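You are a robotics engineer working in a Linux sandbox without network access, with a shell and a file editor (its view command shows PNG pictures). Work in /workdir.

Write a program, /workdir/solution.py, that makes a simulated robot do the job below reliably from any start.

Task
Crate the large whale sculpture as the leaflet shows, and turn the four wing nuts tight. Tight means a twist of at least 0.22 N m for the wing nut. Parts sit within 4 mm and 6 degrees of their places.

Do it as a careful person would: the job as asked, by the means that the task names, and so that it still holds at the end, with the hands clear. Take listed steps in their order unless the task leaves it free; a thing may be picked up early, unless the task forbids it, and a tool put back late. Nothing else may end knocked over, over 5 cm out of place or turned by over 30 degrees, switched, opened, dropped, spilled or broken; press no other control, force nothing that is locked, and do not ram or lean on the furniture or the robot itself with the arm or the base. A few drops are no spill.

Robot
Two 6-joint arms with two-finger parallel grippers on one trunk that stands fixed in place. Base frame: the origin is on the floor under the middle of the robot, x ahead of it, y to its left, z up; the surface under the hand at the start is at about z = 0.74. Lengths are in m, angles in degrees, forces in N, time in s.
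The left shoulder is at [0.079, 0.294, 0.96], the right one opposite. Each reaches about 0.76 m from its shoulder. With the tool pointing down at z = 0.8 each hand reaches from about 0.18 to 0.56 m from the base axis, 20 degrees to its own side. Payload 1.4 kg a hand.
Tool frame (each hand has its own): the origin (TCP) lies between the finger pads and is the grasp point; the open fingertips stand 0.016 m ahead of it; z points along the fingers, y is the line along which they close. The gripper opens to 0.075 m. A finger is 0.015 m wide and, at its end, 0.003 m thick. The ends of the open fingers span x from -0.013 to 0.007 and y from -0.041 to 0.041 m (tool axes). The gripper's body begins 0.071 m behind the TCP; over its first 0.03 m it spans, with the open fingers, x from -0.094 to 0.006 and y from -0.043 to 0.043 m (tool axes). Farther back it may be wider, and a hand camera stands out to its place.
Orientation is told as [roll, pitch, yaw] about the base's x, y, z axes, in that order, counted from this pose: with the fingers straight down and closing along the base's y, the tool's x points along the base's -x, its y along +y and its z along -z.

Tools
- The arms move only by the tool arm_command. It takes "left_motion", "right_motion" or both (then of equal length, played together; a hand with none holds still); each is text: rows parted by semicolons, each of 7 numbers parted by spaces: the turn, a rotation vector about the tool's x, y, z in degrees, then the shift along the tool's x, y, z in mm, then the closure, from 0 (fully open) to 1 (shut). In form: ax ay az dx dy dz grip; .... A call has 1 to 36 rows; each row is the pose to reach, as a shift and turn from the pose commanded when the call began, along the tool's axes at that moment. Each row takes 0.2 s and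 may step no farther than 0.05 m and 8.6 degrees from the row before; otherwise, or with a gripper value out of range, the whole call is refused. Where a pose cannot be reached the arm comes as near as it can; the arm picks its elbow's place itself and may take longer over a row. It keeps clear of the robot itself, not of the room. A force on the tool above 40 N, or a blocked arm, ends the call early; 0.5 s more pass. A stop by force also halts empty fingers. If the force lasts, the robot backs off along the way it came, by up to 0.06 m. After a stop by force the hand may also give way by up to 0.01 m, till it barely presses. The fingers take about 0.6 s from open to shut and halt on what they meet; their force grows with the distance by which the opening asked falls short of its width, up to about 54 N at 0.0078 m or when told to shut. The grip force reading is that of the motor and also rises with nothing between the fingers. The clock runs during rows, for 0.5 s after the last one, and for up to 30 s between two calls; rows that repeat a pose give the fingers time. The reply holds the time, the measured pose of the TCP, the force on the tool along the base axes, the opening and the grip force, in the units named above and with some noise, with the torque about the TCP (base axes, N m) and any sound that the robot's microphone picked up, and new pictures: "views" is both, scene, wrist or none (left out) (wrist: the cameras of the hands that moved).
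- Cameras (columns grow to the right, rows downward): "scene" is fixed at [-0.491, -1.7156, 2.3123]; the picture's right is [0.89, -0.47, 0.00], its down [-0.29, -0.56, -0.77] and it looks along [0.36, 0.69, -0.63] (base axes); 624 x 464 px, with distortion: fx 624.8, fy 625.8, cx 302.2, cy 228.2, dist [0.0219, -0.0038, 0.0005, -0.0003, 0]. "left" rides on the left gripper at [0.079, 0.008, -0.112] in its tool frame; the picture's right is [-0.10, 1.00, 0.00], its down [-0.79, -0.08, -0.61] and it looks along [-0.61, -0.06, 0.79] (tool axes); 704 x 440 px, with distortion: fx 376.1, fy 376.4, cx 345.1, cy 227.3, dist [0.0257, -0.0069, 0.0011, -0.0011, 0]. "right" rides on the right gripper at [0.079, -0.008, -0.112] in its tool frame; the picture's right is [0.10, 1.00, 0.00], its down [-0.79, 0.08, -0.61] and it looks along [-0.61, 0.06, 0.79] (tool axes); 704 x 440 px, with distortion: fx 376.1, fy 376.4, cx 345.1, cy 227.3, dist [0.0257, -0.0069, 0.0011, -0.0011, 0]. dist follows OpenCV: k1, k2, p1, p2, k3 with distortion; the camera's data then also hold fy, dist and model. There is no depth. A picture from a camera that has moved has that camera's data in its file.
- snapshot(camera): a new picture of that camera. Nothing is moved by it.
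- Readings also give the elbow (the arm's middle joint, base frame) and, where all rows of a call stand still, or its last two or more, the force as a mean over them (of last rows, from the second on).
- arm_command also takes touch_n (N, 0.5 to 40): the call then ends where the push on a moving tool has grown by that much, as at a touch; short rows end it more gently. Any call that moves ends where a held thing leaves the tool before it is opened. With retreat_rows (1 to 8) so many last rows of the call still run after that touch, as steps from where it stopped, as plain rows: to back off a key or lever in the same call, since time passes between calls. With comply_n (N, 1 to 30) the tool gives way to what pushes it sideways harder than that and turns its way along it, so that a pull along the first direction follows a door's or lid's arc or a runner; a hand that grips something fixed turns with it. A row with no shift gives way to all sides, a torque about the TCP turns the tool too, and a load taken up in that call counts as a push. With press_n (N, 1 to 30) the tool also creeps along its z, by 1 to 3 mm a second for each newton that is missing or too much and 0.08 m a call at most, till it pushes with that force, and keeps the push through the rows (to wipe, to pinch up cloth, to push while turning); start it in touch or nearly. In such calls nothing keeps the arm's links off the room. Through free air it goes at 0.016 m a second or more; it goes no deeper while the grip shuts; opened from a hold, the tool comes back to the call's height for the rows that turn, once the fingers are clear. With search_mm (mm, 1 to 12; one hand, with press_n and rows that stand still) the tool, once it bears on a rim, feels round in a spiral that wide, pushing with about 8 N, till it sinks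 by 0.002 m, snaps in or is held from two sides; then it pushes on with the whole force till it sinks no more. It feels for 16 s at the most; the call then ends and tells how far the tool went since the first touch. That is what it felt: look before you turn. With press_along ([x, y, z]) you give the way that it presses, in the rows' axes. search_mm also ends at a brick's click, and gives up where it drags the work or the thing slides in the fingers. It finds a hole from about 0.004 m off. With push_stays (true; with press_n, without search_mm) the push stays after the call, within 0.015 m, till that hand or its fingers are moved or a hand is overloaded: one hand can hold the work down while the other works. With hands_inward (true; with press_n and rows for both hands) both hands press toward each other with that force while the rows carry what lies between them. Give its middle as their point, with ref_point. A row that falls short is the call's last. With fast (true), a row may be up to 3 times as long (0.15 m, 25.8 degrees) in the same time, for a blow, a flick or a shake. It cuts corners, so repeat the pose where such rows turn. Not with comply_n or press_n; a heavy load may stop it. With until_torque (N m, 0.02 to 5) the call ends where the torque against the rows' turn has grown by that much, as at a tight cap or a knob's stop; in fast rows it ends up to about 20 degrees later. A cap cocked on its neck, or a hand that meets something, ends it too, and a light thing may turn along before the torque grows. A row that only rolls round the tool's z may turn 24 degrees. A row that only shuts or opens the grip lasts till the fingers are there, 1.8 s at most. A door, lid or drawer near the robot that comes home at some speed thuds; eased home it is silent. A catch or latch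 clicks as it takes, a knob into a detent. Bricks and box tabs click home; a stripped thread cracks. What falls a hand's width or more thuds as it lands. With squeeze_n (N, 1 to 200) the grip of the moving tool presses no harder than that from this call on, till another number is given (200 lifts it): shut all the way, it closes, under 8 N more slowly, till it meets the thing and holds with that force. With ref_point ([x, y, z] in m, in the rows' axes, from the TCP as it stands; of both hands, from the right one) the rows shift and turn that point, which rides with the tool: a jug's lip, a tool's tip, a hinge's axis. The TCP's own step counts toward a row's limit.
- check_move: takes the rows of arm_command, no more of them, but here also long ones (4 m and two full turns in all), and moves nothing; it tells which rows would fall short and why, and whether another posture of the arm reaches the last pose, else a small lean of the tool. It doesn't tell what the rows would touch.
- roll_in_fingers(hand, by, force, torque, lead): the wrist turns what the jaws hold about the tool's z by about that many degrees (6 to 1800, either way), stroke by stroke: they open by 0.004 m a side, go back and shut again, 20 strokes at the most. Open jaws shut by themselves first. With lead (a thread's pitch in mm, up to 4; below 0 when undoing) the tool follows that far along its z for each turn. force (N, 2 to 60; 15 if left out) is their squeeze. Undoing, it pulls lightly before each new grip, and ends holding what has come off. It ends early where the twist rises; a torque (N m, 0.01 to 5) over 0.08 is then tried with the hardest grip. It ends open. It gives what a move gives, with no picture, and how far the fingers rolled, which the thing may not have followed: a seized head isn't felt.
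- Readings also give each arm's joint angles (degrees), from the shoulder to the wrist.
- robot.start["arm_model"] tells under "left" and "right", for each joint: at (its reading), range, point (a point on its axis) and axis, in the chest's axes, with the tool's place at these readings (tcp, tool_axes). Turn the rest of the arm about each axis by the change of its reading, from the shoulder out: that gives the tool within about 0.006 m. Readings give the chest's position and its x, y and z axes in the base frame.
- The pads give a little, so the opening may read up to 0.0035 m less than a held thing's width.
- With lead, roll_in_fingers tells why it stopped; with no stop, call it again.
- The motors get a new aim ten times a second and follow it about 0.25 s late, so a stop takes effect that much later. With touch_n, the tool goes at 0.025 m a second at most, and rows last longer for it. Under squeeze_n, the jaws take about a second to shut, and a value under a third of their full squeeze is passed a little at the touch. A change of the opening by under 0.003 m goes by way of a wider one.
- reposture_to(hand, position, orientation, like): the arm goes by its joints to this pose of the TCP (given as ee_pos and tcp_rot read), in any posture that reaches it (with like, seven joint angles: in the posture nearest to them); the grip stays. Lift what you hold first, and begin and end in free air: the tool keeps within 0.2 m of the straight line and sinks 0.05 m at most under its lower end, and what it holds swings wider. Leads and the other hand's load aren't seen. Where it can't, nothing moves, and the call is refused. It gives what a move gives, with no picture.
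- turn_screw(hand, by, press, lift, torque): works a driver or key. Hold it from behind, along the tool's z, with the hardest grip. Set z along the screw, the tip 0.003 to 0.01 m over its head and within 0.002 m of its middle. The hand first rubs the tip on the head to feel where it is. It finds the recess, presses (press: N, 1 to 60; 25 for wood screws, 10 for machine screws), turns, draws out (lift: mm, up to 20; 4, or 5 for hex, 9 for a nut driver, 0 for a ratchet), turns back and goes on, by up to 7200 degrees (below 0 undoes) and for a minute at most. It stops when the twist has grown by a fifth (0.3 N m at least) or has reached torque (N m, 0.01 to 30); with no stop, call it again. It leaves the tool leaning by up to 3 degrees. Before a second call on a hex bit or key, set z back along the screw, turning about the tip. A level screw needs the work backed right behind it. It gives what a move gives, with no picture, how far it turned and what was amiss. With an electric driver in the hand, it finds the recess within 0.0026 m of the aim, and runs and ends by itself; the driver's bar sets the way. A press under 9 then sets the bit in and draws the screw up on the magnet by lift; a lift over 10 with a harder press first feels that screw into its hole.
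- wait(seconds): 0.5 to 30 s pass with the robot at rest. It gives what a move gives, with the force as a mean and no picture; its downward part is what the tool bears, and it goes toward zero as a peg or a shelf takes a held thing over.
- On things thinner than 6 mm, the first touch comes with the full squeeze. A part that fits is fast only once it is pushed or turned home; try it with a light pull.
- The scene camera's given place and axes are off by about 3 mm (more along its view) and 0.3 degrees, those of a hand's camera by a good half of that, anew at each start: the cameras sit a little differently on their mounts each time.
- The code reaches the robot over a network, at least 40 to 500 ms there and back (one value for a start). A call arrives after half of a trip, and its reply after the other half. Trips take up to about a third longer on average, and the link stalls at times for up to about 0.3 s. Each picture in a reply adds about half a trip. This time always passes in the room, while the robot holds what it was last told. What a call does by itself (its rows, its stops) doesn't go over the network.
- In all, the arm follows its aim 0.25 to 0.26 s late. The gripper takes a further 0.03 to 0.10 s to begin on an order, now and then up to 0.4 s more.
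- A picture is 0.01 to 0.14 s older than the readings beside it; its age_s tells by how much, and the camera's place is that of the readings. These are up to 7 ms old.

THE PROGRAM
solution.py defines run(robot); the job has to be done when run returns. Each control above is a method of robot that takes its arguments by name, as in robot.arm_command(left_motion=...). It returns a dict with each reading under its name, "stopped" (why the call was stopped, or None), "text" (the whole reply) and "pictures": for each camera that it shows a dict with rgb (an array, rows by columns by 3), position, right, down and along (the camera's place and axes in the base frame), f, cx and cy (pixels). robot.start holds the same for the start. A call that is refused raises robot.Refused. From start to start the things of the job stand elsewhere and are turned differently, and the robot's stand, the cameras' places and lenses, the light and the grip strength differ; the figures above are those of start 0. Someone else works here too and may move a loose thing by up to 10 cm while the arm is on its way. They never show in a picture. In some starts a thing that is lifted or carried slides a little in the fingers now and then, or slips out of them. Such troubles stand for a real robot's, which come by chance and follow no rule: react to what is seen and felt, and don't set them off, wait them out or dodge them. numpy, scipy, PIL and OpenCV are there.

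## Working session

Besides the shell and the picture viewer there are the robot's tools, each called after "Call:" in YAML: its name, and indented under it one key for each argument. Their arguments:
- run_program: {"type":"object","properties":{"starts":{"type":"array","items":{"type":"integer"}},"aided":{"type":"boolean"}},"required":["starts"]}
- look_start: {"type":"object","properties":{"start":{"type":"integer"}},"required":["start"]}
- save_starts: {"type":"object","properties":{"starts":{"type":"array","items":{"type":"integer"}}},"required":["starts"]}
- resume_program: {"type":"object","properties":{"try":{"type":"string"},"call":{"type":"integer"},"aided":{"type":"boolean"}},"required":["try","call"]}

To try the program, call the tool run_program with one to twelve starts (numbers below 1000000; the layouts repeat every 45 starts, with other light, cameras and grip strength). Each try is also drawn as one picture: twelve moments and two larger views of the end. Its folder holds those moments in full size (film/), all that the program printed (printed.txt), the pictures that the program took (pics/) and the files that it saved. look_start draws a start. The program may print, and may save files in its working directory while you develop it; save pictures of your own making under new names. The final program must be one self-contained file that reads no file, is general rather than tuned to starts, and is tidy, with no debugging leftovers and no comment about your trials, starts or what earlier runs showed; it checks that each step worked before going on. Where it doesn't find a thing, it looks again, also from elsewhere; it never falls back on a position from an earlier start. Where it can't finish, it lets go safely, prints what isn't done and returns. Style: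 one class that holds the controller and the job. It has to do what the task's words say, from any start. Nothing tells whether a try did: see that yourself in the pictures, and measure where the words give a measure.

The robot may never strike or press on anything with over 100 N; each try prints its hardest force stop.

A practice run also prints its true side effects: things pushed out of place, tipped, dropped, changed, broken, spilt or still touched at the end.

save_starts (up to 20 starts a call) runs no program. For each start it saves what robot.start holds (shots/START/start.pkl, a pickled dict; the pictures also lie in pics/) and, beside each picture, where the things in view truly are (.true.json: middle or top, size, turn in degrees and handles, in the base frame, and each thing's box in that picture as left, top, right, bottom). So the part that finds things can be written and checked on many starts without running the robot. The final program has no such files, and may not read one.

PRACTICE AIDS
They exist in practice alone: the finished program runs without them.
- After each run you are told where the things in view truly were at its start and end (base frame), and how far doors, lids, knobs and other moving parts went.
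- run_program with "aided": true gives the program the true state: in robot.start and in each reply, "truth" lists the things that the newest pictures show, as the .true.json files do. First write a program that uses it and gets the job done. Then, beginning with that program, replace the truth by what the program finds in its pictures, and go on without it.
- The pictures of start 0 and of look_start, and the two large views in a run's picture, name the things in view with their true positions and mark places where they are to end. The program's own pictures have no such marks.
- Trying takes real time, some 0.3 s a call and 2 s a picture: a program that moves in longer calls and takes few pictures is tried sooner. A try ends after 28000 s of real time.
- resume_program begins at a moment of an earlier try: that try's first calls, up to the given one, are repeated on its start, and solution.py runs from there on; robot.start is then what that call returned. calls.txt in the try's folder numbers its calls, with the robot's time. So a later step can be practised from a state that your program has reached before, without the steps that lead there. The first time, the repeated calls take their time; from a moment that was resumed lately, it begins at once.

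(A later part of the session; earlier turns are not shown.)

```bash
cd /workdir; cat src/e_view.py src/f_arm.py
```

```text
# ---------------------------------------------------------------- pictures and the fitting of shapes to them

def make_view(picture):
    """A picture with its lens; T is to hold the camera's pose and free is 0 where the robot is in the way."""
    rgb = np.ascontiguousarray(picture["rgb"])
    free = np.zeros(rgb.shape[:2], np.uint8)
    free[3:-3, 3:-3] = 1
    return Record(f=np.array([picture["f"], picture.get("fy", picture["f"])]), c=np.array([picture["cx"], picture["cy"]]),
                  dist=np.array(picture.get("dist", np.zeros(5)), float), free=free, slopes={}, T=np.eye(4),
                  smooth=cv2.GaussianBlur(rgb.astype(np.float32), (0, 0), 0.7))


def pixels(view, points):
    """Pixels of points given in the camera's frame."""
    z = np.maximum(points[..., 2], 1e-3)
    x, y = np.clip(points[..., 0] / z, -1.6, 1.6), np.clip(points[..., 1] / z, -1.6, 1.6)
    k1, k2, p1, p2, k3 = view.dist
    r2 = x * x + y * y
    k = 1 + r2 * (k1 + r2 * (k2 + r2 * k3))
    return np.stack([x * k + 2 * p1 * x * y + p2 * (r2 + 2 * x * x),
                     y * k + p1 * (r2 + 2 * y * y) + 2 * p2 * x * y], -1) * view.f + view.c


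def project(view, points):
    return pixels(view, apply(inv(view.T), points))


def cells(view, uv):
    """Row and column of the nearest pixel, which is on the border for all that lies outside."""
    h, w = view.free.shape
    return np.clip(uv[..., 1] + 0.5, 0, h - 1).astype(int), np.clip(uv[..., 0] + 0.5, 0, w - 1).astype(int)


def sample(image, uv):
    """The image's values between its pixels; uv has two leading axes."""
    return cv2.remap(image, uv.astype(np.float32), None, cv2.INTER_LINEAR)


def silhouette(view, bodies, grow=0):
    """The mask of the convex hulls of some sets of points."""
    mask = np.zeros_like(view.free)
    for corners in bodies:
        corners = apply(inv(view.T), corners)
        if (corners[:, 2] > 0.015).all():
            cv2.fillConvexPoly(mask, cv2.convexHull(pixels(view, corners).round().astype(np.int32)), 1)
    return cv2.dilate(mask, cv2.getStructuringElement(cv2.MORPH_ELLIPSE, (2 * grow + 1, 2 * grow + 1)))


def visible_edges(view, shape, T, others=()):
    """The points and tangents, in the shape's frame, of the edges that neither it nor others [(shape, pose)] hide."""
    points, tangents, keep = outline(shape, apply(inv(T), view.T[:3, 3]))
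    keep = keep & (view.free[cells(view, project(view, apply(T, points)))] > 0)
    points, tangents = points[keep], tangents[keep]
    for other, P in [(shape, T), *others]:
        keep = ~hidden(other, apply(inv(P), view.T[:3, 3]), apply(inv(P) @ T, points))
        points, tangents = points[keep], tangents[keep]
    return points, tangents


def trace(view, points, tangents, T):
    """Pixels and unit normals in the picture of edge points in the frame T, and how long 1 mm of edge looks."""
    C = inv(view.T) @ T
    uv = pixels(view, apply(C, points))
    along = pixels(view, apply(C, points + tangents * MM)) - uv
    return uv, unit(along[..., ::-1] * (1, -1)), norm(along)


def slope_map(view, blur):
    """Edge strength from 0 to 255 for eight directions, each widened by blur pixels."""
    if blur not in view.slopes:
        image = np.sqrt(view.smooth + 4)
        gx, gy = (cv2.Sobel(image, -1, *d, scale=1 / 8) for d in ((1, 0), (0, 1)))
        xx, xy, yy = (cv2.transform(a * b, np.ones((1, 3))) for a, b in ((gx, gx), (gx, gy), (gy, gy)))
        size = np.sqrt((xx - yy) ** 2 + 4 * xy ** 2) + 1e-9
        strength = 255 * size / (size + 0.04) * view.free
        kernel = cv2.getStructuringElement(cv2.MORPH_ELLIPSE, (2 * blur - 1, 2 * blur - 1))
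        maps = []
        for a in np.arange(8) * np.pi / 4:
            match = np.maximum(((xx - yy) * float(np.cos(a)) + 2 * xy * float(np.sin(a))) / size, 0) ** 2
            match = cv2.dilate((match * match * strength).astype(np.uint8), kernel)
            maps.append(cv2.GaussianBlur(match, (0, 0), 0.3 + 0.6 * blur))
        view.slopes[blur] = np.stack(maps)
    return view.slopes[blur]


def edge_support(view, shape, tries, blur, mask=None, most=120):
    """For each pose in tries, the summed strength of the shape's edges and their number, as parts of all its edges."""
    every = max(1, (len(shape.edges) + len(shape.tubes)) // most)
    mask, strength, number = view.free if mask is None else mask, [], []
    for T in np.array_split(tries, 1 + len(tries) // 1000):
        points, tangents, facing = outline(shape, apply(inv(T), view.T[:3, 3]), every)
        uv, normals, _ = trace(view, points, tangents, T)
        direction = np.round(np.arctan2(normals[..., 1], normals[..., 0]) * 8 / np.pi).astype(int) % 8
        row, column = cells(view, uv)
        seen = facing & (mask[row, column] > 0)
        total = np.maximum(facing.sum(1), 1)
        strength.append((slope_map(view, blur)[direction, row, column] * seen).sum(1) / 255 / total)
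        number.append(seen.sum(1) / total)
    return np.concatenate(strength), np.concatenate(number)


def climb(score, T, cov, blurs, count=250):
    """Random search round T, from coarse to fine, for the pose with the best score(tries, blur)."""
    rng, best = np.random.default_rng(0), 0.0
    for blur in blurs:
        steps = rng.standard_normal((count, 6)) @ np.linalg.cholesky(cov + 1e-14 * np.eye(6)).T
        steps[0] = 0
        scores = score(nudge(T, steps), blur)
        elite = steps[np.argsort(-scores)[:count // 12]]
        T, best, cov = nudge(T, elite[0]), scores.max(), 0.6 * np.cov(elite.T) + 0.12 * cov
    return T, best


def nearest_edges(view, uv, normals, reach):
    """For each pixel, the offset along its normal of the most fitting edge, and that edge's weight."""
    steps = np.arange(-reach - 1.5, reach + 1.6, 0.5)
    line = uv[:, None] + normals[:, None] * steps[:, None]
    side = normals[:, None, ::-1] * (1, -1)
    profile = sum(sample(view.smooth, line + k * side) for k in (-1.2, 0, 1.2)) / 3
    slope = norm(profile[:, 2:] - profile[:, :-2])
    strength = slope[:, 1:-1] * 10 / np.sqrt(profile[:, 2:-2].mean(2) + 10)
    peak = (slope[:, 1:-1] >= slope[:, :-2]) & (slope[:, 1:-1] > slope[:, 2:])
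    weight = peak * view.free[cells(view, line[:, 2:-2])] * strength ** 2 / (strength ** 2 + 36)
    best, k = (weight * np.exp(-(steps[2:-2] / reach) ** 2)).argmax(1), np.arange(len(uv))
    a, b, c = slope[k, best], slope[k, best + 1], slope[k, best + 2]
    return steps[best + 2] + 0.25 * (a - c) / np.minimum(a - 2 * b + c, -1e-6) * peak[k, best], weight[k, best]


def pixel_jacobian(view, points, normals, T):
    """How far the pixels of points in the frame T move along their normals as T is nudged."""
    C = inv(view.T) @ T
    X = apply(C, points)
    g = np.c_[normals * view.f, -(normals * view.f * X[:, :2]).sum(1) / X[:, 2]] / X[:, 2:] @ C[:3, :3]
    return np.c_[g, np.cross(points, g)]


def fit_shape(views, shape, T, cov, others=(), reaches=(5, 3, 2, 2), start=None):
    """Fits the shape's pose to pictures; cov is how far T may be off. share is the part of the edges that was found."""
    prior, now = np.linalg.inv(cov), T if start is None else start
    for reach in reaches:
        matches = []
        for view in views:
            points, tangents = visible_edges(view, shape, now, others)
            if len(points) >= 6:
                uv, normals, length = trace(view, points, tangents, now)
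                gap, weight = nearest_edges(view, uv, normals, reach)
                size = np.minimum(length * shape.pitch / 4, 1)
                matches.append((view, points, normals, uv + normals * gap[:, None], weight, size))
        if not matches:
            return Record(T=T, info=np.zeros((6, 6)), share=0.0, seen=0.0)
        weight, size = (np.concatenate([m[k] for m in matches]) for k in (4, 5))
        for _ in range(4):
            miss = np.concatenate([((found - project(v, apply(now, p))) * n).sum(1) for v, p, n, found, *_ in matches])
            J = np.vstack([pixel_jacobian(v, p, n, now) for v, p, n, *_ in matches])
            w = size * weight / (1 + (miss / (0.3 * reach)) ** 2) ** 2
            info = J.T @ (J * w[:, None])
            now = nudge(now, np.linalg.solve(info + prior, J.T @ (w * miss) - prior @ offset(T, now)))
    good = (np.abs(miss) < 1.2) * np.minimum(weight * 2, 1)
    return Record(T=now, info=info, share=(good * size).sum() / size.sum(), seen=size.sum())


def tints(view):
    """Red and blue against green, as logarithms, and the brightness."""
    image = np.log(cv2.GaussianBlur(view.smooth, (0, 0), 1.0) + 6)
    return image[..., 0] - image[..., 1], image[..., 2] - image[..., 1], image[..., 1]


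# ---------------------------------------------------------------- the arms

LIMITS = np.radians([[-142, 167], [-82, 112], [32, 169], [-82, 82], [8, 172], [-115, 115]]).T   # where it follows truly
FRICTION = np.radians([0.24, 0.55, 0.30, 0.22, 0.25, 0.25])      # how far a moving joint trails its aim
STIFFNESS = np.array([80.0, 80.0, 80.0, 12.0, 10.0, 10.0])       # N m a radian
# An arm's errors, as (expected, standard deviation): each joint's offset, a share that changes from posture to posture,
# its play, its give per N m and its play under weight; then the nudge of the arm's root and that of its tool.
ERRORS = [(np.zeros(6), np.radians([1.0, 1.0, 1.0, 3.0, 3.0, 3.0])),
          (np.zeros(6), np.radians([0.08, 0.08, 0.08, 0.12, 0.12, 0.12])),
          (np.radians([0.11, 0.05, 0.03, 0.03, 0.03, 0.03]), np.radians(np.full(6, 0.04))),
          (np.radians([0.0, 0.04, 0.04, 0.4, 0.3, 0.3]), np.radians([0.001, 0.03, 0.05, 0.15, 0.2, 0.2])),
          (np.radians([0.0, 0.0, 0.0, 0.1, 0.14, 0.05]), np.radians([0.001, 0.001, 0.001, 0.1, 0.06, 0.06])),
          (np.zeros(6), np.r_[np.array([10, 10, 5]) * MM, np.radians([0.3, 0.3, 0.3])]),
          (np.zeros(6), np.r_[np.full(3, 2.5 * MM), np.radians([0.25, 0.25, 0.25])])]
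ARM_STATES = 6 * len(ERRORS)
LOCAL, ROOT, TOOL = slice(6, 12), slice(30, 36), slice(36, 42)


def about(axis, angle):
    T = np.zeros(np.shape(angle) + (4, 4))
    i, j = (axis + 1) % 3, (axis + 2) % 3
    T[..., axis, axis] = T[..., 3, 3] = 1
    T[..., i, i] = T[..., j, j] = np.cos(angle)
    T[..., j, i] = np.sin(angle)
    T[..., i, j] = -T[..., j, i]
    return T


def shoulder(side):
    return np.array([0.06, -0.3 * side, 0.96])


def chain(side, q):
    """The frames after each joint and the tool's, in the robot's frame; side is 1 on the right and -1 on the left."""
    steps = ((shoulder(side), 2, side), ((0.02, 0, 0), 1, 1), ((0, 0, 0.264), 1, 1), ((-0.06, 0, 0.245), 1, 1),
             ((0, 0, 0.074), 0, side), ((0, 0, 0), 1, 1))
    frames = [np.eye(4)]
    for k, (step, axis, sign) in enumerate(steps):
        joint = about(axis, sign * q[..., k])
        joint[..., :3, 3] = step
        frames.append(frames[-1] @ joint)
    return frames[1:] + [frames[-1] @ pose((0.044, 0.1663 * side, 0), np.array([[1, 0, 0], [0, 0, side], [0, -side, 0]]))]


def joint_axes(side, frames):
    """Each joint's point and direction."""
    axes = [sign * F[..., :3, axis] for F, axis, sign in zip(frames, (2, 1, 1, 1, 0, 1), (side, 1, 1, 1, side, 1))]
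    return np.stack([F[..., :3, 3] for F in frames[:6]], -2), np.stack(axes, -2)


def jacobian(side, frames):
    """How the joints nudge the tool, in its own axes."""
    points, axes = joint_axes(side, frames)
    R, p = frames[6][:3, :3], frames[6][:3, 3]
    return np.vstack([(np.cross(axes, p - points) @ R).T, (axes @ R).T])


def joints_for(side, T):
    """The joint angles that put the tool at T; the elbow is straight where T is out of reach."""
    w = apply(T, (-0.044, 0, -0.1663)) - shoulder(side)
    q1 = np.arctan2(w[..., 1], w[..., 0])
    z = (about(2, -q1) @ T)[..., :3, 2]
    q5 = np.arccos(np.clip(side * z[..., 1], -1, 1))
    pitch = wrap(np.arctan2(z[..., 0], z[..., 2]) - np.pi / 2) + np.pi / 2
    out, up = np.hypot(w[..., 0], w[..., 1]) - 0.02 - 0.074 * np.sin(pitch), w[..., 2] - 0.074 * np.cos(pitch)
    upper, fore = 0.264, np.hypot(0.06, 0.245)
    bend = np.arccos(np.clip((out ** 2 + up ** 2 - upper ** 2 - fore ** 2) / (2 * upper * fore), -1, 1))
    q2 = np.arctan2(out, up) - np.arctan2(fore * np.sin(bend), upper + fore * np.cos(bend))
    q3 = bend + np.arctan2(0.06, 0.245)
    x = (about(0, -side * q5) @ about(1, -pitch) @ about(2, -q1) @ T)[..., :3, 0]
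    return np.stack([side * q1, q2, q3, pitch - q2 - q3, q5, np.arctan2(-x[..., 2], x[..., 0])], -1)


def within_range(side, q):
    """The posture within the joints' range that puts the tool nearest to where q puts it."""
    goal, weights = chain(side, q)[6], np.repeat([1 / MM, 5 / DEG], 3)
    q, held = q.copy(), np.zeros(6, bool)
    while (beyond := np.clip(q, *LIMITS) - q).any():
        worst = np.abs(beyond).argmax()
        q[worst], held[worst] = np.clip(q, *LIMITS)[worst], True
        for _ in range(3):
            frames = chain(side, q)
            A = (jacobian(side, frames) * weights[:, None])[:, ~held]
            q[~held] += np.linalg.solve(A.T @ A + 100 * np.eye(A.shape[1]), A.T @ (offset(frames[6], goal) * weights))
    return q


def weight_torques(side, frames, load=0.0):
    """The torque on each joint from the arm's own weight and from a load in newtons."""
    points, axes = joint_axes(side, frames)
    links = (points[..., 1:4, :] + points[..., 2:5, :]) / 2
    places = [*np.moveaxis(links, -2, 0), points[..., 4, :], apply(frames[6], (-0.035, 0, -0.1)), frames[6][..., :3, 3]]
    torques = 0
    for place, newtons, last in zip(places, (12.8, 8.8, 4.4, 3.4, 7.8, load), (1, 2, 3, 4, 5, 5)):
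        arm = place[..., None, :] - points
        torques = torques + newtons * (arm[..., 0] * axes[..., 1] - arm[..., 1] * axes[..., 0]) * (np.arange(6) <= last)
    return torques


def strain(q, margin=2):
    """How awkward a posture is: infinite beyond the joints' range, and growing toward its ends."""
    room = np.minimum(q - LIMITS[0], LIMITS[1] - q) / DEG
    cost = (np.maximum(1 - room / (10, 10, 18, 7, 30, 10), 0) ** 2).sum(-1)
    return np.where(room.min(-1) > margin, cost, np.inf)


def finger_bodies(width):
    """The corners of the convex pieces of the fingers and of the gripper's body, in the tool's frame."""
    pieces = ([(6.5, 16, 0, 3), (-5, 16, 0, 3), (-29, -10, 0.5, 7), (7, -10, 0.5, 7)],
              [(7, -10, 0.5, 7), (-29, -10, 0.5, 7), (-55, -36, 1.5, 17), (-55, -61, 2, 25), (8.5, -61, 2, 25), (8, -51, 2, 25)],
              [(-55, -36, 1.5, 17), (-96, -51, 2, 25), (-96, -61, 2, 25), (-55, -61, 2, 25)])
    bodies = [np.array([(x, s * (width / MM / 2 + y), z) for x, z, *faces in piece for y in faces]) * MM
              for piece in pieces for s in (1, -1)]
    return bodies + [np.array([(x, y, z) for x in (7, -97) for y in (-half, half) for z in levels]) * MM
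                     for half, levels in ((43, (-71, -86)), (37, (-61, -71)))]


def fingertip_shape():
    """The outline of the open fingers' ends as the hand's camera sees it."""
    pieces = block(rectangle(100, 90, -45), -86, -80)
    for s in (1, -1):
        line = np.array([(7, 44.6, -10), (6.5, 40.3, 16.5), (6.5, 37.5, 16), (-4.5, 37.5, 16), (-27, 37.5, -10)]) * (1, s, 1)
        pieces += [piece for a, b in zip(line, line[1:]) for piece in edge(a, b, EX, -EZ)]
    return make_shape(pieces, 1.5)


def tool_turn(heading, tilt, yaw=0.0):
    """The tool's axes when it leans by tilt toward the heading and is rolled by yaw; all in degrees."""
    return turn(EZ * heading * DEG) @ turn(EY * -tilt * DEG) @ turn(EZ * yaw * DEG) * (-1, 1, -1)


def lookouts(side):
    """Postures well above the bench from which to search it."""
    poses = [pose(shoulder(side) + (radius, 0, height), tool_turn(0, tilt, yaw)) for radius in (0.26, 0.34, 0.42, 0.5)
             for height in (0.0, 0.07, 0.14) for tilt in (-12, 4, 20, 35) for yaw in (-70, -35, 0, 35, 70)]
    postures = joints_for(side, np.array(poses))
    postures = postures[strain(postures) < 0.3]
    return np.concatenate([postures + np.eye(6)[0] * heading * DEG for heading in range(-60, 70, 14)])


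def hand_balls(side):
    """Balls that cover the hand: middle, radius and the finger (1, -1, or 0 for none) that each moves with."""
    balls = []
    for z, edge_x, thick in ((14.4, -6.5, 3.2), (9, -11.5, 4), (2, -18, 5), (-7, -26, 6.5), (-19, -38, 11), (-33, -52, 17),
                             (-48, -80, 24)):
        r = thick / 2
        for x in np.linspace(7 - r, edge_x + r, int((7 - edge_x - thick) / max(4.5, 1.4 * r)) + 2):
            balls += [(x, s * r, z, r, s) for s in (1, -1)]
    balls += [(x, y, -73, 15, 0) for x in (-4, -30, -57, -84) for y in (-32, -11, 11, 32)]
    balls += [(-46, 0, z, 34, 0) for z in (-110, -145, -180)] + [(x, -4 * side, -119, 8, 0) for x in (0, 20, 40, 58)]
    return np.array(balls + [(83, -8 * side, -118, 17, 0)]) * (MM, MM, MM, MM, 1)


def spread_hand(balls, width):
    """Middles and radii of the hand's balls at an opening."""
    return balls[:, :3] + np.multiply.outer(width, balls[:, 4:] * EY / 2), balls[:, 3]


def arm_balls(side, frames):
    """Middles and radii of balls that cover the wrist and the forearm."""
    elbow, wrist = frames[2][..., :3, 3], frames[3][..., :3, 3]
    middles = [apply(frames[4], (-0.07, 0.0, 0.0)), frames[4][..., :3, 3]]
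    middles += [wrist + (elbow - wrist) * k / 4 for k in range(5)]
    return np.stack(middles, -2), np.array([48, 38, 42, 38, 38, 38, 48]) * MM
```

```bash
cd /workdir; sed -n 1,360p src/g_job.py
```

```text
# ---------------------------------------------------------------- the controller and the job

BENCH = np.array([[-260, -600], [268, 580]]) * MM       # where the loose parts may lie
OPEN = 0.075
STANDOFF = 0.035                                        # how far back along the fingers a grasp begins
PLAY = 0.011                                            # how much wider than a part the fingers come to it
PARKED = np.radians([-8, -22, 106, 78, 90, 0])
AROUND_NUT = 0.052                                      # the opening at which the fingers pass round a nut's wings
TIGHT = 0.4                                             # N m beyond a nut's running twist; the job asks for 0.22


class Crater:
    def __init__(self, robot):
        self.robot, self.kit, self.room, self.stand = robot, make_kit(), room_shape(), stand_shape()
        self.steps = make_steps(self.kit)
        self.arms = [Record(name=name, side=side, at=k * ARM_STATES, balls=hand_balls(side), q=None, play=np.zeros(6),
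                            sag=np.zeros(6), grip=0.0, held=None, mat=None, lookouts=lookouts(side))
                     for k, (name, side) in enumerate((("left", -1), ("right", 1)))]
        self.left, self.right = self.arms
        self.x = np.tile(np.concatenate([mean for mean, _ in ERRORS]), 2)
        self.P = np.diag(np.tile(np.concatenate([sd for _, sd in ERRORS]), 2) ** 2)
        for axis, (where, doubt) in enumerate(((0.46, 0.07), (-0.07, 0.08), (0.74 - TABLE * MM, 0.004))):
            both = [arm.at + ROOT.start + axis for arm in self.arms]
            self.x[both] = -where
            self.P[np.ix_(both, both)] += doubt ** 2
        self.things = []
        self.base = self.add_thing(self.kit.base, pose(), np.zeros((6, 6)))
        self.read(robot.start)
        for arm in self.arms:
            arm.aim = chain(arm.side, arm.q)[6]
            self.find_mount(arm, robot.start["pictures"][arm.name])

    # ------------------------------------------------------------ readings and the filter

    def call(self, control, **arguments):
        reply = getattr(self.robot, control)(**arguments)
        self.read(reply)
        return reply

    def read(self, reply):
        """Takes in the readings; the joint angles are rounded, so the tool's pose is used to refine them."""
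        for arm in self.arms:
            q = np.radians(np.delete(reply[arm.name + "_joint angles"], 2))
            R = Rotation.from_euler("xyz", reply[arm.name + "_tcp_rot"], degrees=True).as_matrix() * (-1, 1, -1)
            frames = chain(arm.side, q)
            weights = np.repeat([1 / (0.05 * MM), 1 / (0.03 * DEG)], 3)
            A = np.vstack([jacobian(arm.side, frames) * weights[:, None], np.eye(6) * weights[3]])
            miss = offset(frames[6], pose(reply[arm.name + "_ee_pos"], R)) * weights
            q = q + np.linalg.lstsq(A, np.r_[miss, np.zeros(6)], rcond=None)[0]
            if arm.q is not None:
                self.note_motion(arm, q - arm.q)
            arm.q, arm.width = q, reply[arm.name + "_gripper_width"]
            arm.force = np.array(reply.get(arm.name + "_mean force", reply[arm.name + "_wrist_force"]))
            arm.torque = np.array(reply[arm.name + "_torque"])

    def note_motion(self, arm, step):
        """The joints' play is taken up against the motion, and what held only for the last posture fades."""
        step = np.where(np.abs(step) > 0.06 * DEG, step, 0)
        arm.play = np.clip(arm.play - step / (0.3 * DEG), -1, 1)
        keep, local = np.exp(-norm(step) / (40 * DEG)), np.arange(LOCAL.start, LOCAL.stop) + arm.at
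        self.x[local] *= keep
        self.P[local] *= keep
        self.P[:, local] *= keep
        self.P[local, local] += (1 - keep ** 2) * ERRORS[1][1] ** 2

    def add_thing(self, part, T, cov):
        thing = Record(part=part, at=len(self.P), arm=None, seat=None, lost=False)
        self.P = np.pad(self.P, (0, 6))
        self.things.append(thing)
        self.reset(thing, T, cov)
        return thing

    def reset(self, thing, T, cov, arm=None):
        """Forgets what was known of the thing's pose; T is in the tool's frame if an arm holds it."""
        own = slice(thing.at, thing.at + 6)
        self.P[own], self.P[:, own] = 0, 0
        self.P[own, own] = cov
        thing.T, thing.arm = T, arm

    def joint_errors(self, arm, q):
        """How far the joints are from their readings, and what each of the filter's terms adds to that."""
        torque = weight_torques(arm.side, chain(arm.side, q), arm.held.part.weight if arm.held else 0.0)
        terms = np.stack(np.broadcast_arrays(1.0, 1.0, arm.play, torque, np.tanh(torque / 0.05)), -2)
        return (terms * self.x[arm.at:arm.at + ROOT.start].reshape(5, 6)).sum(-2), terms

    def root(self, arm):
        errors = self.x[arm.at:][ROOT]
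        return shifted(swung(pose(), errors[3:], shoulder(arm.side)), errors[:3])

    def frames(self, arm, q=None):
        """The true frames of the arm's joints and of its tool at the readings q."""
        q = arm.q if q is None else q
        root = self.root(arm)
        frames = [root @ F for F in chain(arm.side, q + self.joint_errors(arm, q)[0])]
        return frames[:6] + [nudge(frames[6], self.x[arm.at:][TOOL])]

    def tool(self, arm, q=None):
        return self.frames(arm, q)[6]

    def readings_for(self, arm, T):
        """The readings at which the tool is truly at T; not finite where it cannot get there."""
        q = joints_for(arm.side, inv(self.root(arm)) @ T @ inv(nudge(pose(), self.x[arm.at:][TOOL])))
        return q - self.joint_errors(arm, q)[0]

    def tool_jacobian(self, arm):
        """How the filter's state nudges the tool, in its own axes."""
        frames, H = self.frames(arm), np.zeros((6, len(self.P)))
        own = H[:, arm.at:arm.at + ARM_STATES]
        own[:, :ROOT.start] = np.tile(jacobian(arm.side, frames), 5) * self.joint_errors(arm, arm.q)[1].ravel()
        own[:, ROOT] = adjoint(inv(frames[6]) @ pose(frames[0][:3, 3]))
        own[:, TOOL] = np.eye(6)
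        return H

    def where(self, thing):
        return self.tool(thing.arm) @ thing.T if thing.arm else thing.T

    def sight_jacobian(self, arm, thing):
        """How the filter's state nudges the thing as the arm's camera sees it, in the thing's axes."""
        H = np.zeros((6, len(self.P)))
        H[:, thing.at:thing.at + 6] = np.eye(6)
        if thing.arm is not arm:
            H -= adjoint(inv(self.where(thing)) @ self.tool(arm)) @ self.tool_jacobian(arm)
            if thing.arm:
                H += adjoint(inv(thing.T)) @ self.tool_jacobian(thing.arm)
        return H

    def update(self, H, S, step, info):
        """The Kalman update for a sighting whose nudge had the covariance S and came out as step."""
        gain = np.linalg.solve(S, H @ self.P).T
        change = gain @ step
        self.P = self.P - gain @ (S - np.linalg.inv(np.linalg.inv(S) + info)) @ gain.T
        self.P = (self.P + self.P.T) / 2
        self.x = self.x + change[:len(self.x)]
        for thing in self.things:
            thing.T = nudge(thing.T, change[thing.at:thing.at + 6])

    # ------------------------------------------------------------ seeing

    def find_mount(self, arm, picture):
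        """Finds where the camera sits on the hand from the open fingers in its picture."""
        u, _, v = np.linalg.svd(np.c_[picture["right"], picture["down"], picture["along"]])
        view, shape, doubt = make_view(picture), fingertip_shape(), spread(2.2, 0.01)
        view.T = inv(arm.aim) @ pose(picture["position"], u @ v)
        start = climb(lambda tries, blur: self.support([view], shape, tries, blur), pose(), doubt, (6, 4, 2, 1))[0]
        fit = fit_shape([view], shape, pose(), doubt, (), (4, 3, 2), start)
        arm.mount = view.T = inv(fit.T) @ view.T if fit.share > 0.7 else view.T
        arm.lens = Record(f=view.f, c=view.c, dist=view.dist, free=view.free & 1 - silhouette(view, finger_bodies(0), 12))

    def picture(self, arm):
        """A new view from the arm's camera, with the robot's own parts masked."""
        for _ in range(4):
            before = np.array([a.q for a in self.arms])
            reply = self.call("arm_command", views="wrist", **{arm.name + "_motion": f"0 0 0 0 0 0 {arm.grip:.3f}"})
            if np.abs([a.q for a in self.arms] - before).max() < 0.2 * DEG:
                break
        view = make_view(reply["pictures"][arm.name])
        view.arm = arm
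        view.T = self.tool(arm) @ arm.mount
        bodies = [apply(self.tool(arm), corners) for corners in finger_bodies(arm.width)]
        view.free &= 1 - silhouette(view, bodies, 5)
        other = self.other(arm)
        middles, radii = self.balls(other, other.q, other.width)
        view.free &= 1 - silhouette(view, middles[:, None] + radii[:, None, None] * CUBE * 0.85, 6)
        return view

    def other(self, arm):
        return self.right if arm is self.left else self.left

    def scenery(self, *but):
        return [(t.part.shape, self.where(t)) for t in self.things if not any(t is b for b in but)]

    def track(self, view, thing, least=0.6, start=None):
        """Fits a thing to the newest view; if enough of its edges are there, the filter learns from it."""
        arm, shape = view.arm, thing.part.shape
        view.T = self.tool(arm) @ arm.mount
        T, others, H = self.where(thing), self.scenery(thing), self.sight_jacobian(arm, thing)
        S = H @ self.P @ H.T + spread(0.08, 0.03)
        points, tangents = visible_edges(view, shape, T, others)
        if len(points) < 12:
            return Record(found=False, share=0.0, seen=0.0)
        J = pixel_jacobian(view, points, trace(view, points, tangents, T)[1], T)
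        doubt = np.sqrt(((J @ S) * J).sum(1).mean())
        fits = [fit_shape([view], shape, T, S, others, (5, 3, 2, 2) if doubt > 1 else (3, 2, 2), start)]
        if start is None and fits[0].share < 0.92:
            cov = 4 * S + spread(0.3, 0.03)
            sizes, ways = np.linalg.eigh(np.linalg.cholesky(cov).T @ J.T @ J @ np.linalg.cholesky(cov) / len(J))
            ways = (np.linalg.cholesky(cov) @ ways / np.sqrt(np.maximum(sizes, 1))).T[-3:]
            starts = [nudge(T, way * pixels_off) for way in ways for pixels_off in (3, -3)]
            mask = view.free & 1 - self.cover(view, thing)
            blurs = [blur for blur in (8, 4, 2) if blur < 3 * max(doubt, 0.7)] + [1]
            starts.append(climb(lambda tries, blur: self.support([view], shape, tries, blur, [mask]), T, cov, blurs)[0])
            fits += [fit_shape([view], shape, T, cov, others, (3, 2, 2), start) for start in starts]
        for fit in fits:
            fit.step = offset(T, fit.T)
            fit.surprise = fit.step @ np.linalg.solve(S, fit.step)
        fit = max(fits, key=lambda f: f.share - 0.001 * f.surprise)
        fit.found = fit.share > least + 0.002 * fit.surprise and fit.seen > 10
        if fit.found:
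            if fit.surprise > 25:
                self.doubt(arm, thing, fit.surprise / 12)
                return self.track(view, thing, least, fit.T)
            info = fit.info * min(1.0, (100 / fit.seen) ** 0.5) * fit.share ** 6
            self.update(H, S, fit.step, info @ np.linalg.inv(np.eye(6) + spread(0.05, 0.02) @ info))
        return fit

    def doubt(self, arm, thing, factor):
        """Widens the filter's doubt about an arm and a thing after a sighting that it did not expect."""
        scale = np.ones(len(self.P))
        scale[arm.at:arm.at + ARM_STATES] = scale[thing.at:thing.at + 6] = factor ** 0.5
        self.P = self.P * np.outer(scale, scale)

    def cover(self, view, thing):
        """The mask of the things that are nearer to the camera than this one, or stand on it."""
        eye = view.T[:3, 3]
        far = np.inf if thing is self.base else norm(apply(self.where(thing), thing.part.shape.middle) - eye)
        bodies = [apply(T, corners) for shape, T in self.scenery(thing, self.base) for corners in shape.corners]
        return silhouette(view, [body for body in bodies if norm(body.mean(0) - eye) < far])

    @staticmethod
    def support(views, shape, tries, blur, masks=None):
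        """How well the views bear out the shape's edges at each of the poses in tries."""
        found = [edge_support(v, shape, tries, blur, masks and masks[k]) for k, v in enumerate(views)]
        strength, number = np.sum(found, 0)
        return strength / (number + 0.25)

    def colours(self, view):
        """Masks of the bench's green mat and of the parts' colours, judged against the mat's own tint."""
        if not hasattr(view, "masks"):
            red, blue, light = tints(view)
            green = (red < -0.04) & (blue < 0.06) & (light > 3.6) & (view.free > 0)
            if green.sum() > 20000 or view.arm.mat is None:
                view.arm.mat = [np.median(image[green]) for image in (red, blue, light)]
            red, blue, light = red - view.arm.mat[0], blue - view.arm.mat[1], light - view.arm.mat[2]
            masks = dict(mat=(red < 0.09) & (blue < 0.1) & (light > -1.0) & (light < 0.5),
                         wood=(red > 0.14) & (blue < 0.1) & (red < 0.95), red=red > 0.62,
                         grey=(red > 0.08) & (red < 0.5) & (blue > -0.08 + 0.2 * red))
            view.masks = {name: mask.astype(np.uint8) & view.free for name, mask in masks.items()}
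            view.masks["mat"] = cv2.erode(view.masks["mat"], np.ones((5, 5), np.uint8))
        return view.masks

    def detect(self, views, part, rests, area, count=1, but=(), level=TABLE * MM):
        """Searches the views for parts of one kind that rest in the area and are not yet known; the best come first."""
        shape, others = part.shape, self.scenery(*but)
        pitch = float(np.clip(norm(shape.half) / 12, 3.5 * MM, 7 * MM))
        bodies = [apply(P, corners) for s, P in others for corners in s.corners if level < 0 or s is not self.kit.base.shape]
        blank = [view.free & 1 - silhouette(view, bodies, 1) for view in views]
        tries = []
        for rest in rests:
            reach = norm(apply(rest, np.vstack(shape.corners))[:, :2]).max()
            period = part.period if rest is part.rests[0] else 2 * np.pi
            yaws = np.arange(0, period, np.clip(1.5 * pitch / reach, 3 * DEG, 15 * DEG))
            tries.append(self.plausible(views, blank, part, grid(area, pitch, level), about(2, yaws) @ rest))
        tries = np.concatenate(tries)
        scores = np.zeros((len(views), len(tries)))
        for k, (view, mask) in enumerate(zip(views, blank)):
            own = self.colour_votes([view], [mask], part, apply(tries, shape.core[:10]))[0] > 0.45
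            if own.any():
                strength, number = edge_support(view, shape, tries[own], 3, mask, 60)
                scores[k, own] = (strength - 0.3 * number) / (number + 0.3)
        total, found = (np.maximum(scores, 0) ** 2).sum(0), []
        for _ in range(4 * count + 6 if len(tries) else 0):
            best = total.argmax()
            if total[best] < 0.01 or sum(fit.share > 0.85 for fit in found) >= count:
                break
            T, k = tries[best], scores[:, best].argmax()
            total[norm(offset(T, tries) / np.repeat([2.5 * pitch, 0.5], 3)) < 1] = 0
            fit = self.rate(views, blank, part, self.refine(views[k], part, T, pitch, others, blank[k]), others)
            rivals = [f for f in found if distance(shape, apply(inv(f.T) @ fit.T, shape.core)).min() < 1 * MM]
            if fit.share > 0.78 and fit.merit > max([8] + [f.merit for f in rivals]):
                found = [f for f in found if not any(f is rival for rival in rivals)] + [fit]
                if fit.share > 0.85:
                    total[distance(shape, apply(inv(fit.T) @ tries, shape.core[:8])).min(1) < 4 * MM] = 0
        return sorted(found, key=lambda f: -f.merit)[:count]

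    def colour_votes(self, views, blank, part, points):
        """For sets of points within a part: the best share of its colour in any view, and the worst share of mat."""
        votes = []
        for view, mask in zip(views, blank):
            at = cells(view, project(view, points))
            masks = self.colours(view)
            votes.append([(masks[part.colour][at] & mask[at]).mean(-1), masks["mat"][at].mean(-1)])
        return np.max(votes, 0)

    def plausible(self, views, blank, part, places, turns):
        """The poses, of all turns at all places, at which the pictures show the part's colour."""
        core = apply(turns, part.shape.core)
        central = core[0, np.argmin(norm(core[0, :, :2]))] * EZ
        ring = central + np.c_[circle(0.25 * part.shape.half[:2].min(), n=5), np.zeros(5)]
        coloured, mat = self.colour_votes(views, blank, part, places[:, None] + ring)
        places = places[(coloured > 0.1) & (mat < 0.7)]
        tries = []
        for T, points in zip(turns, core):
            left = places
            for count, least, most in ((5, 0.3, 0.5), (16, 0.5, 0.26)):
                coloured, mat = self.colour_votes(views, blank, part, left[:, None] + points[:count])
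                left = left[(coloured > least) & (mat < most)]
            tries.append(shifted(T, left))
        return np.concatenate(tries)

    def refine(self, view, part, T, pitch, others, mask):
        """Fits a rough find to a view."""
        shape = part.shape
        swing = min(pitch / norm(shape.half[:2]) / DEG, 12)
        cov = spread(np.array([pitch / MM, pitch / MM, 1.0]), np.array([0.3, 0.3, swing]), T[:3, :3].T)
        start = climb(lambda tries, blur: self.support([view], shape, tries, blur, [mask]), T, cov, (2, 1), 120)[0]
        return fit_shape([view], shape, T, 2 * cov, others, (3, 2, 2), start).T

    def rate(self, views, blank, part, T, others):
        """Weighs what all views say for the pose T and for those that look nearly like it, and gives the best."""
        shape, cov, fits = part.shape, spread(2.2, 0.7), []
        for view, mask in zip(views, blank):
            if len(visible_edges(view, shape, T, others)[0]) > 25:
                start = climb(lambda tries, blur: self.support([view], shape, tries, blur, [mask]), T, cov, (3, 1), 100)[0]
                near = max((fit_shape([view], shape, T, cov, others, (3, 2), s) for s in (start, T)), key=lambda f: f.share)
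                fits.append([fit_shape([view], shape, near.T @ guise, cov, others, (2,)) for guise in part.guises])
        if not fits:
            return Record(T=T, merit=0.0, share=0.0, lead=0.0)
        seen, share = np.moveaxis([[(f.seen, f.share) for f in row] for row in fits], -1, 0)
        merits = (seen * (share - 0.6)).sum(0)
        k = merits.argmax()
        weights = seen[:, k] * share[:, k] ** 6 + 1e-9
        T = T @ part.guises[k]
        T = nudge(T, weights @ offset(T, np.array([row[k].T for row in fits])) / weights.sum())
        return Record(T=T, merit=merits[k], share=seen[:, k] @ share[:, k] / (seen[:, k].sum() + 1),
                      lead=merits[k] - np.delete(merits, k).max(initial=0))

    @staticmethod
    def resting(T, shift_mm, turn_deg):
        """The covariance of a thing that rests on something level."""
        return spread(np.array([shift_mm, shift_mm, 0.4]), np.array([0.25, 0.25, turn_deg]), T[:3, :3].T)

    def find_base(self, view):
        """Searches one view for the base while the arm's errors are still unknown."""
        shape, H = self.kit.base.shape, self.sight_jacobian(view.arm, self.base)
        S = H @ self.P @ H.T + spread(1, 0.1)
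        tries = nudge(pose(), np.random.default_rng(0).standard_normal((30000, 6)) @ np.linalg.cholesky(S).T * 1.1)
        coloured, mat = self.colour_votes([view], [view.free], self.kit.base, apply(tries, PLATE_POINTS))
        tries = tries[(coloured > 0.35) & (mat < 0.15)]
        if not len(tries):
            return False
        scores = self.support([view], shape, tries, 8)
        near = np.linalg.inv(np.linalg.inv(S) + np.linalg.inv(spread(np.array([8, 8, 15]), np.array([3, 3, 3]))))
        fits = []
        for _ in range(10):
            T = tries[scores.argmax()]
            scores[norm(tries[:, :2, 3] - T[:2, 3]) < 12 * MM] = 0
            start = climb(lambda tries, blur: self.support([view], shape, tries, blur), T, near, (6, 4, 3, 2))[0]
            fits.append(fit_shape([view], shape, pose(), S, (), (6, 4, 3, 2, 2), start))
        best = max(fits, key=lambda f: f.share * f.seen / (f.seen + 100))
        return best.seen > 200 and self.track(view, self.base, 0.6, best.T).found

    # ------------------------------------------------------------ keeping clear

    def balls(self, arm, q, width, held=False):
        """Balls that cover the hand and forearm at the readings q, with points on what the hand holds."""
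        frames = self.frames(arm, q)
        local, radii = spread_hand(arm.balls, width)
        if held and arm.held:
```

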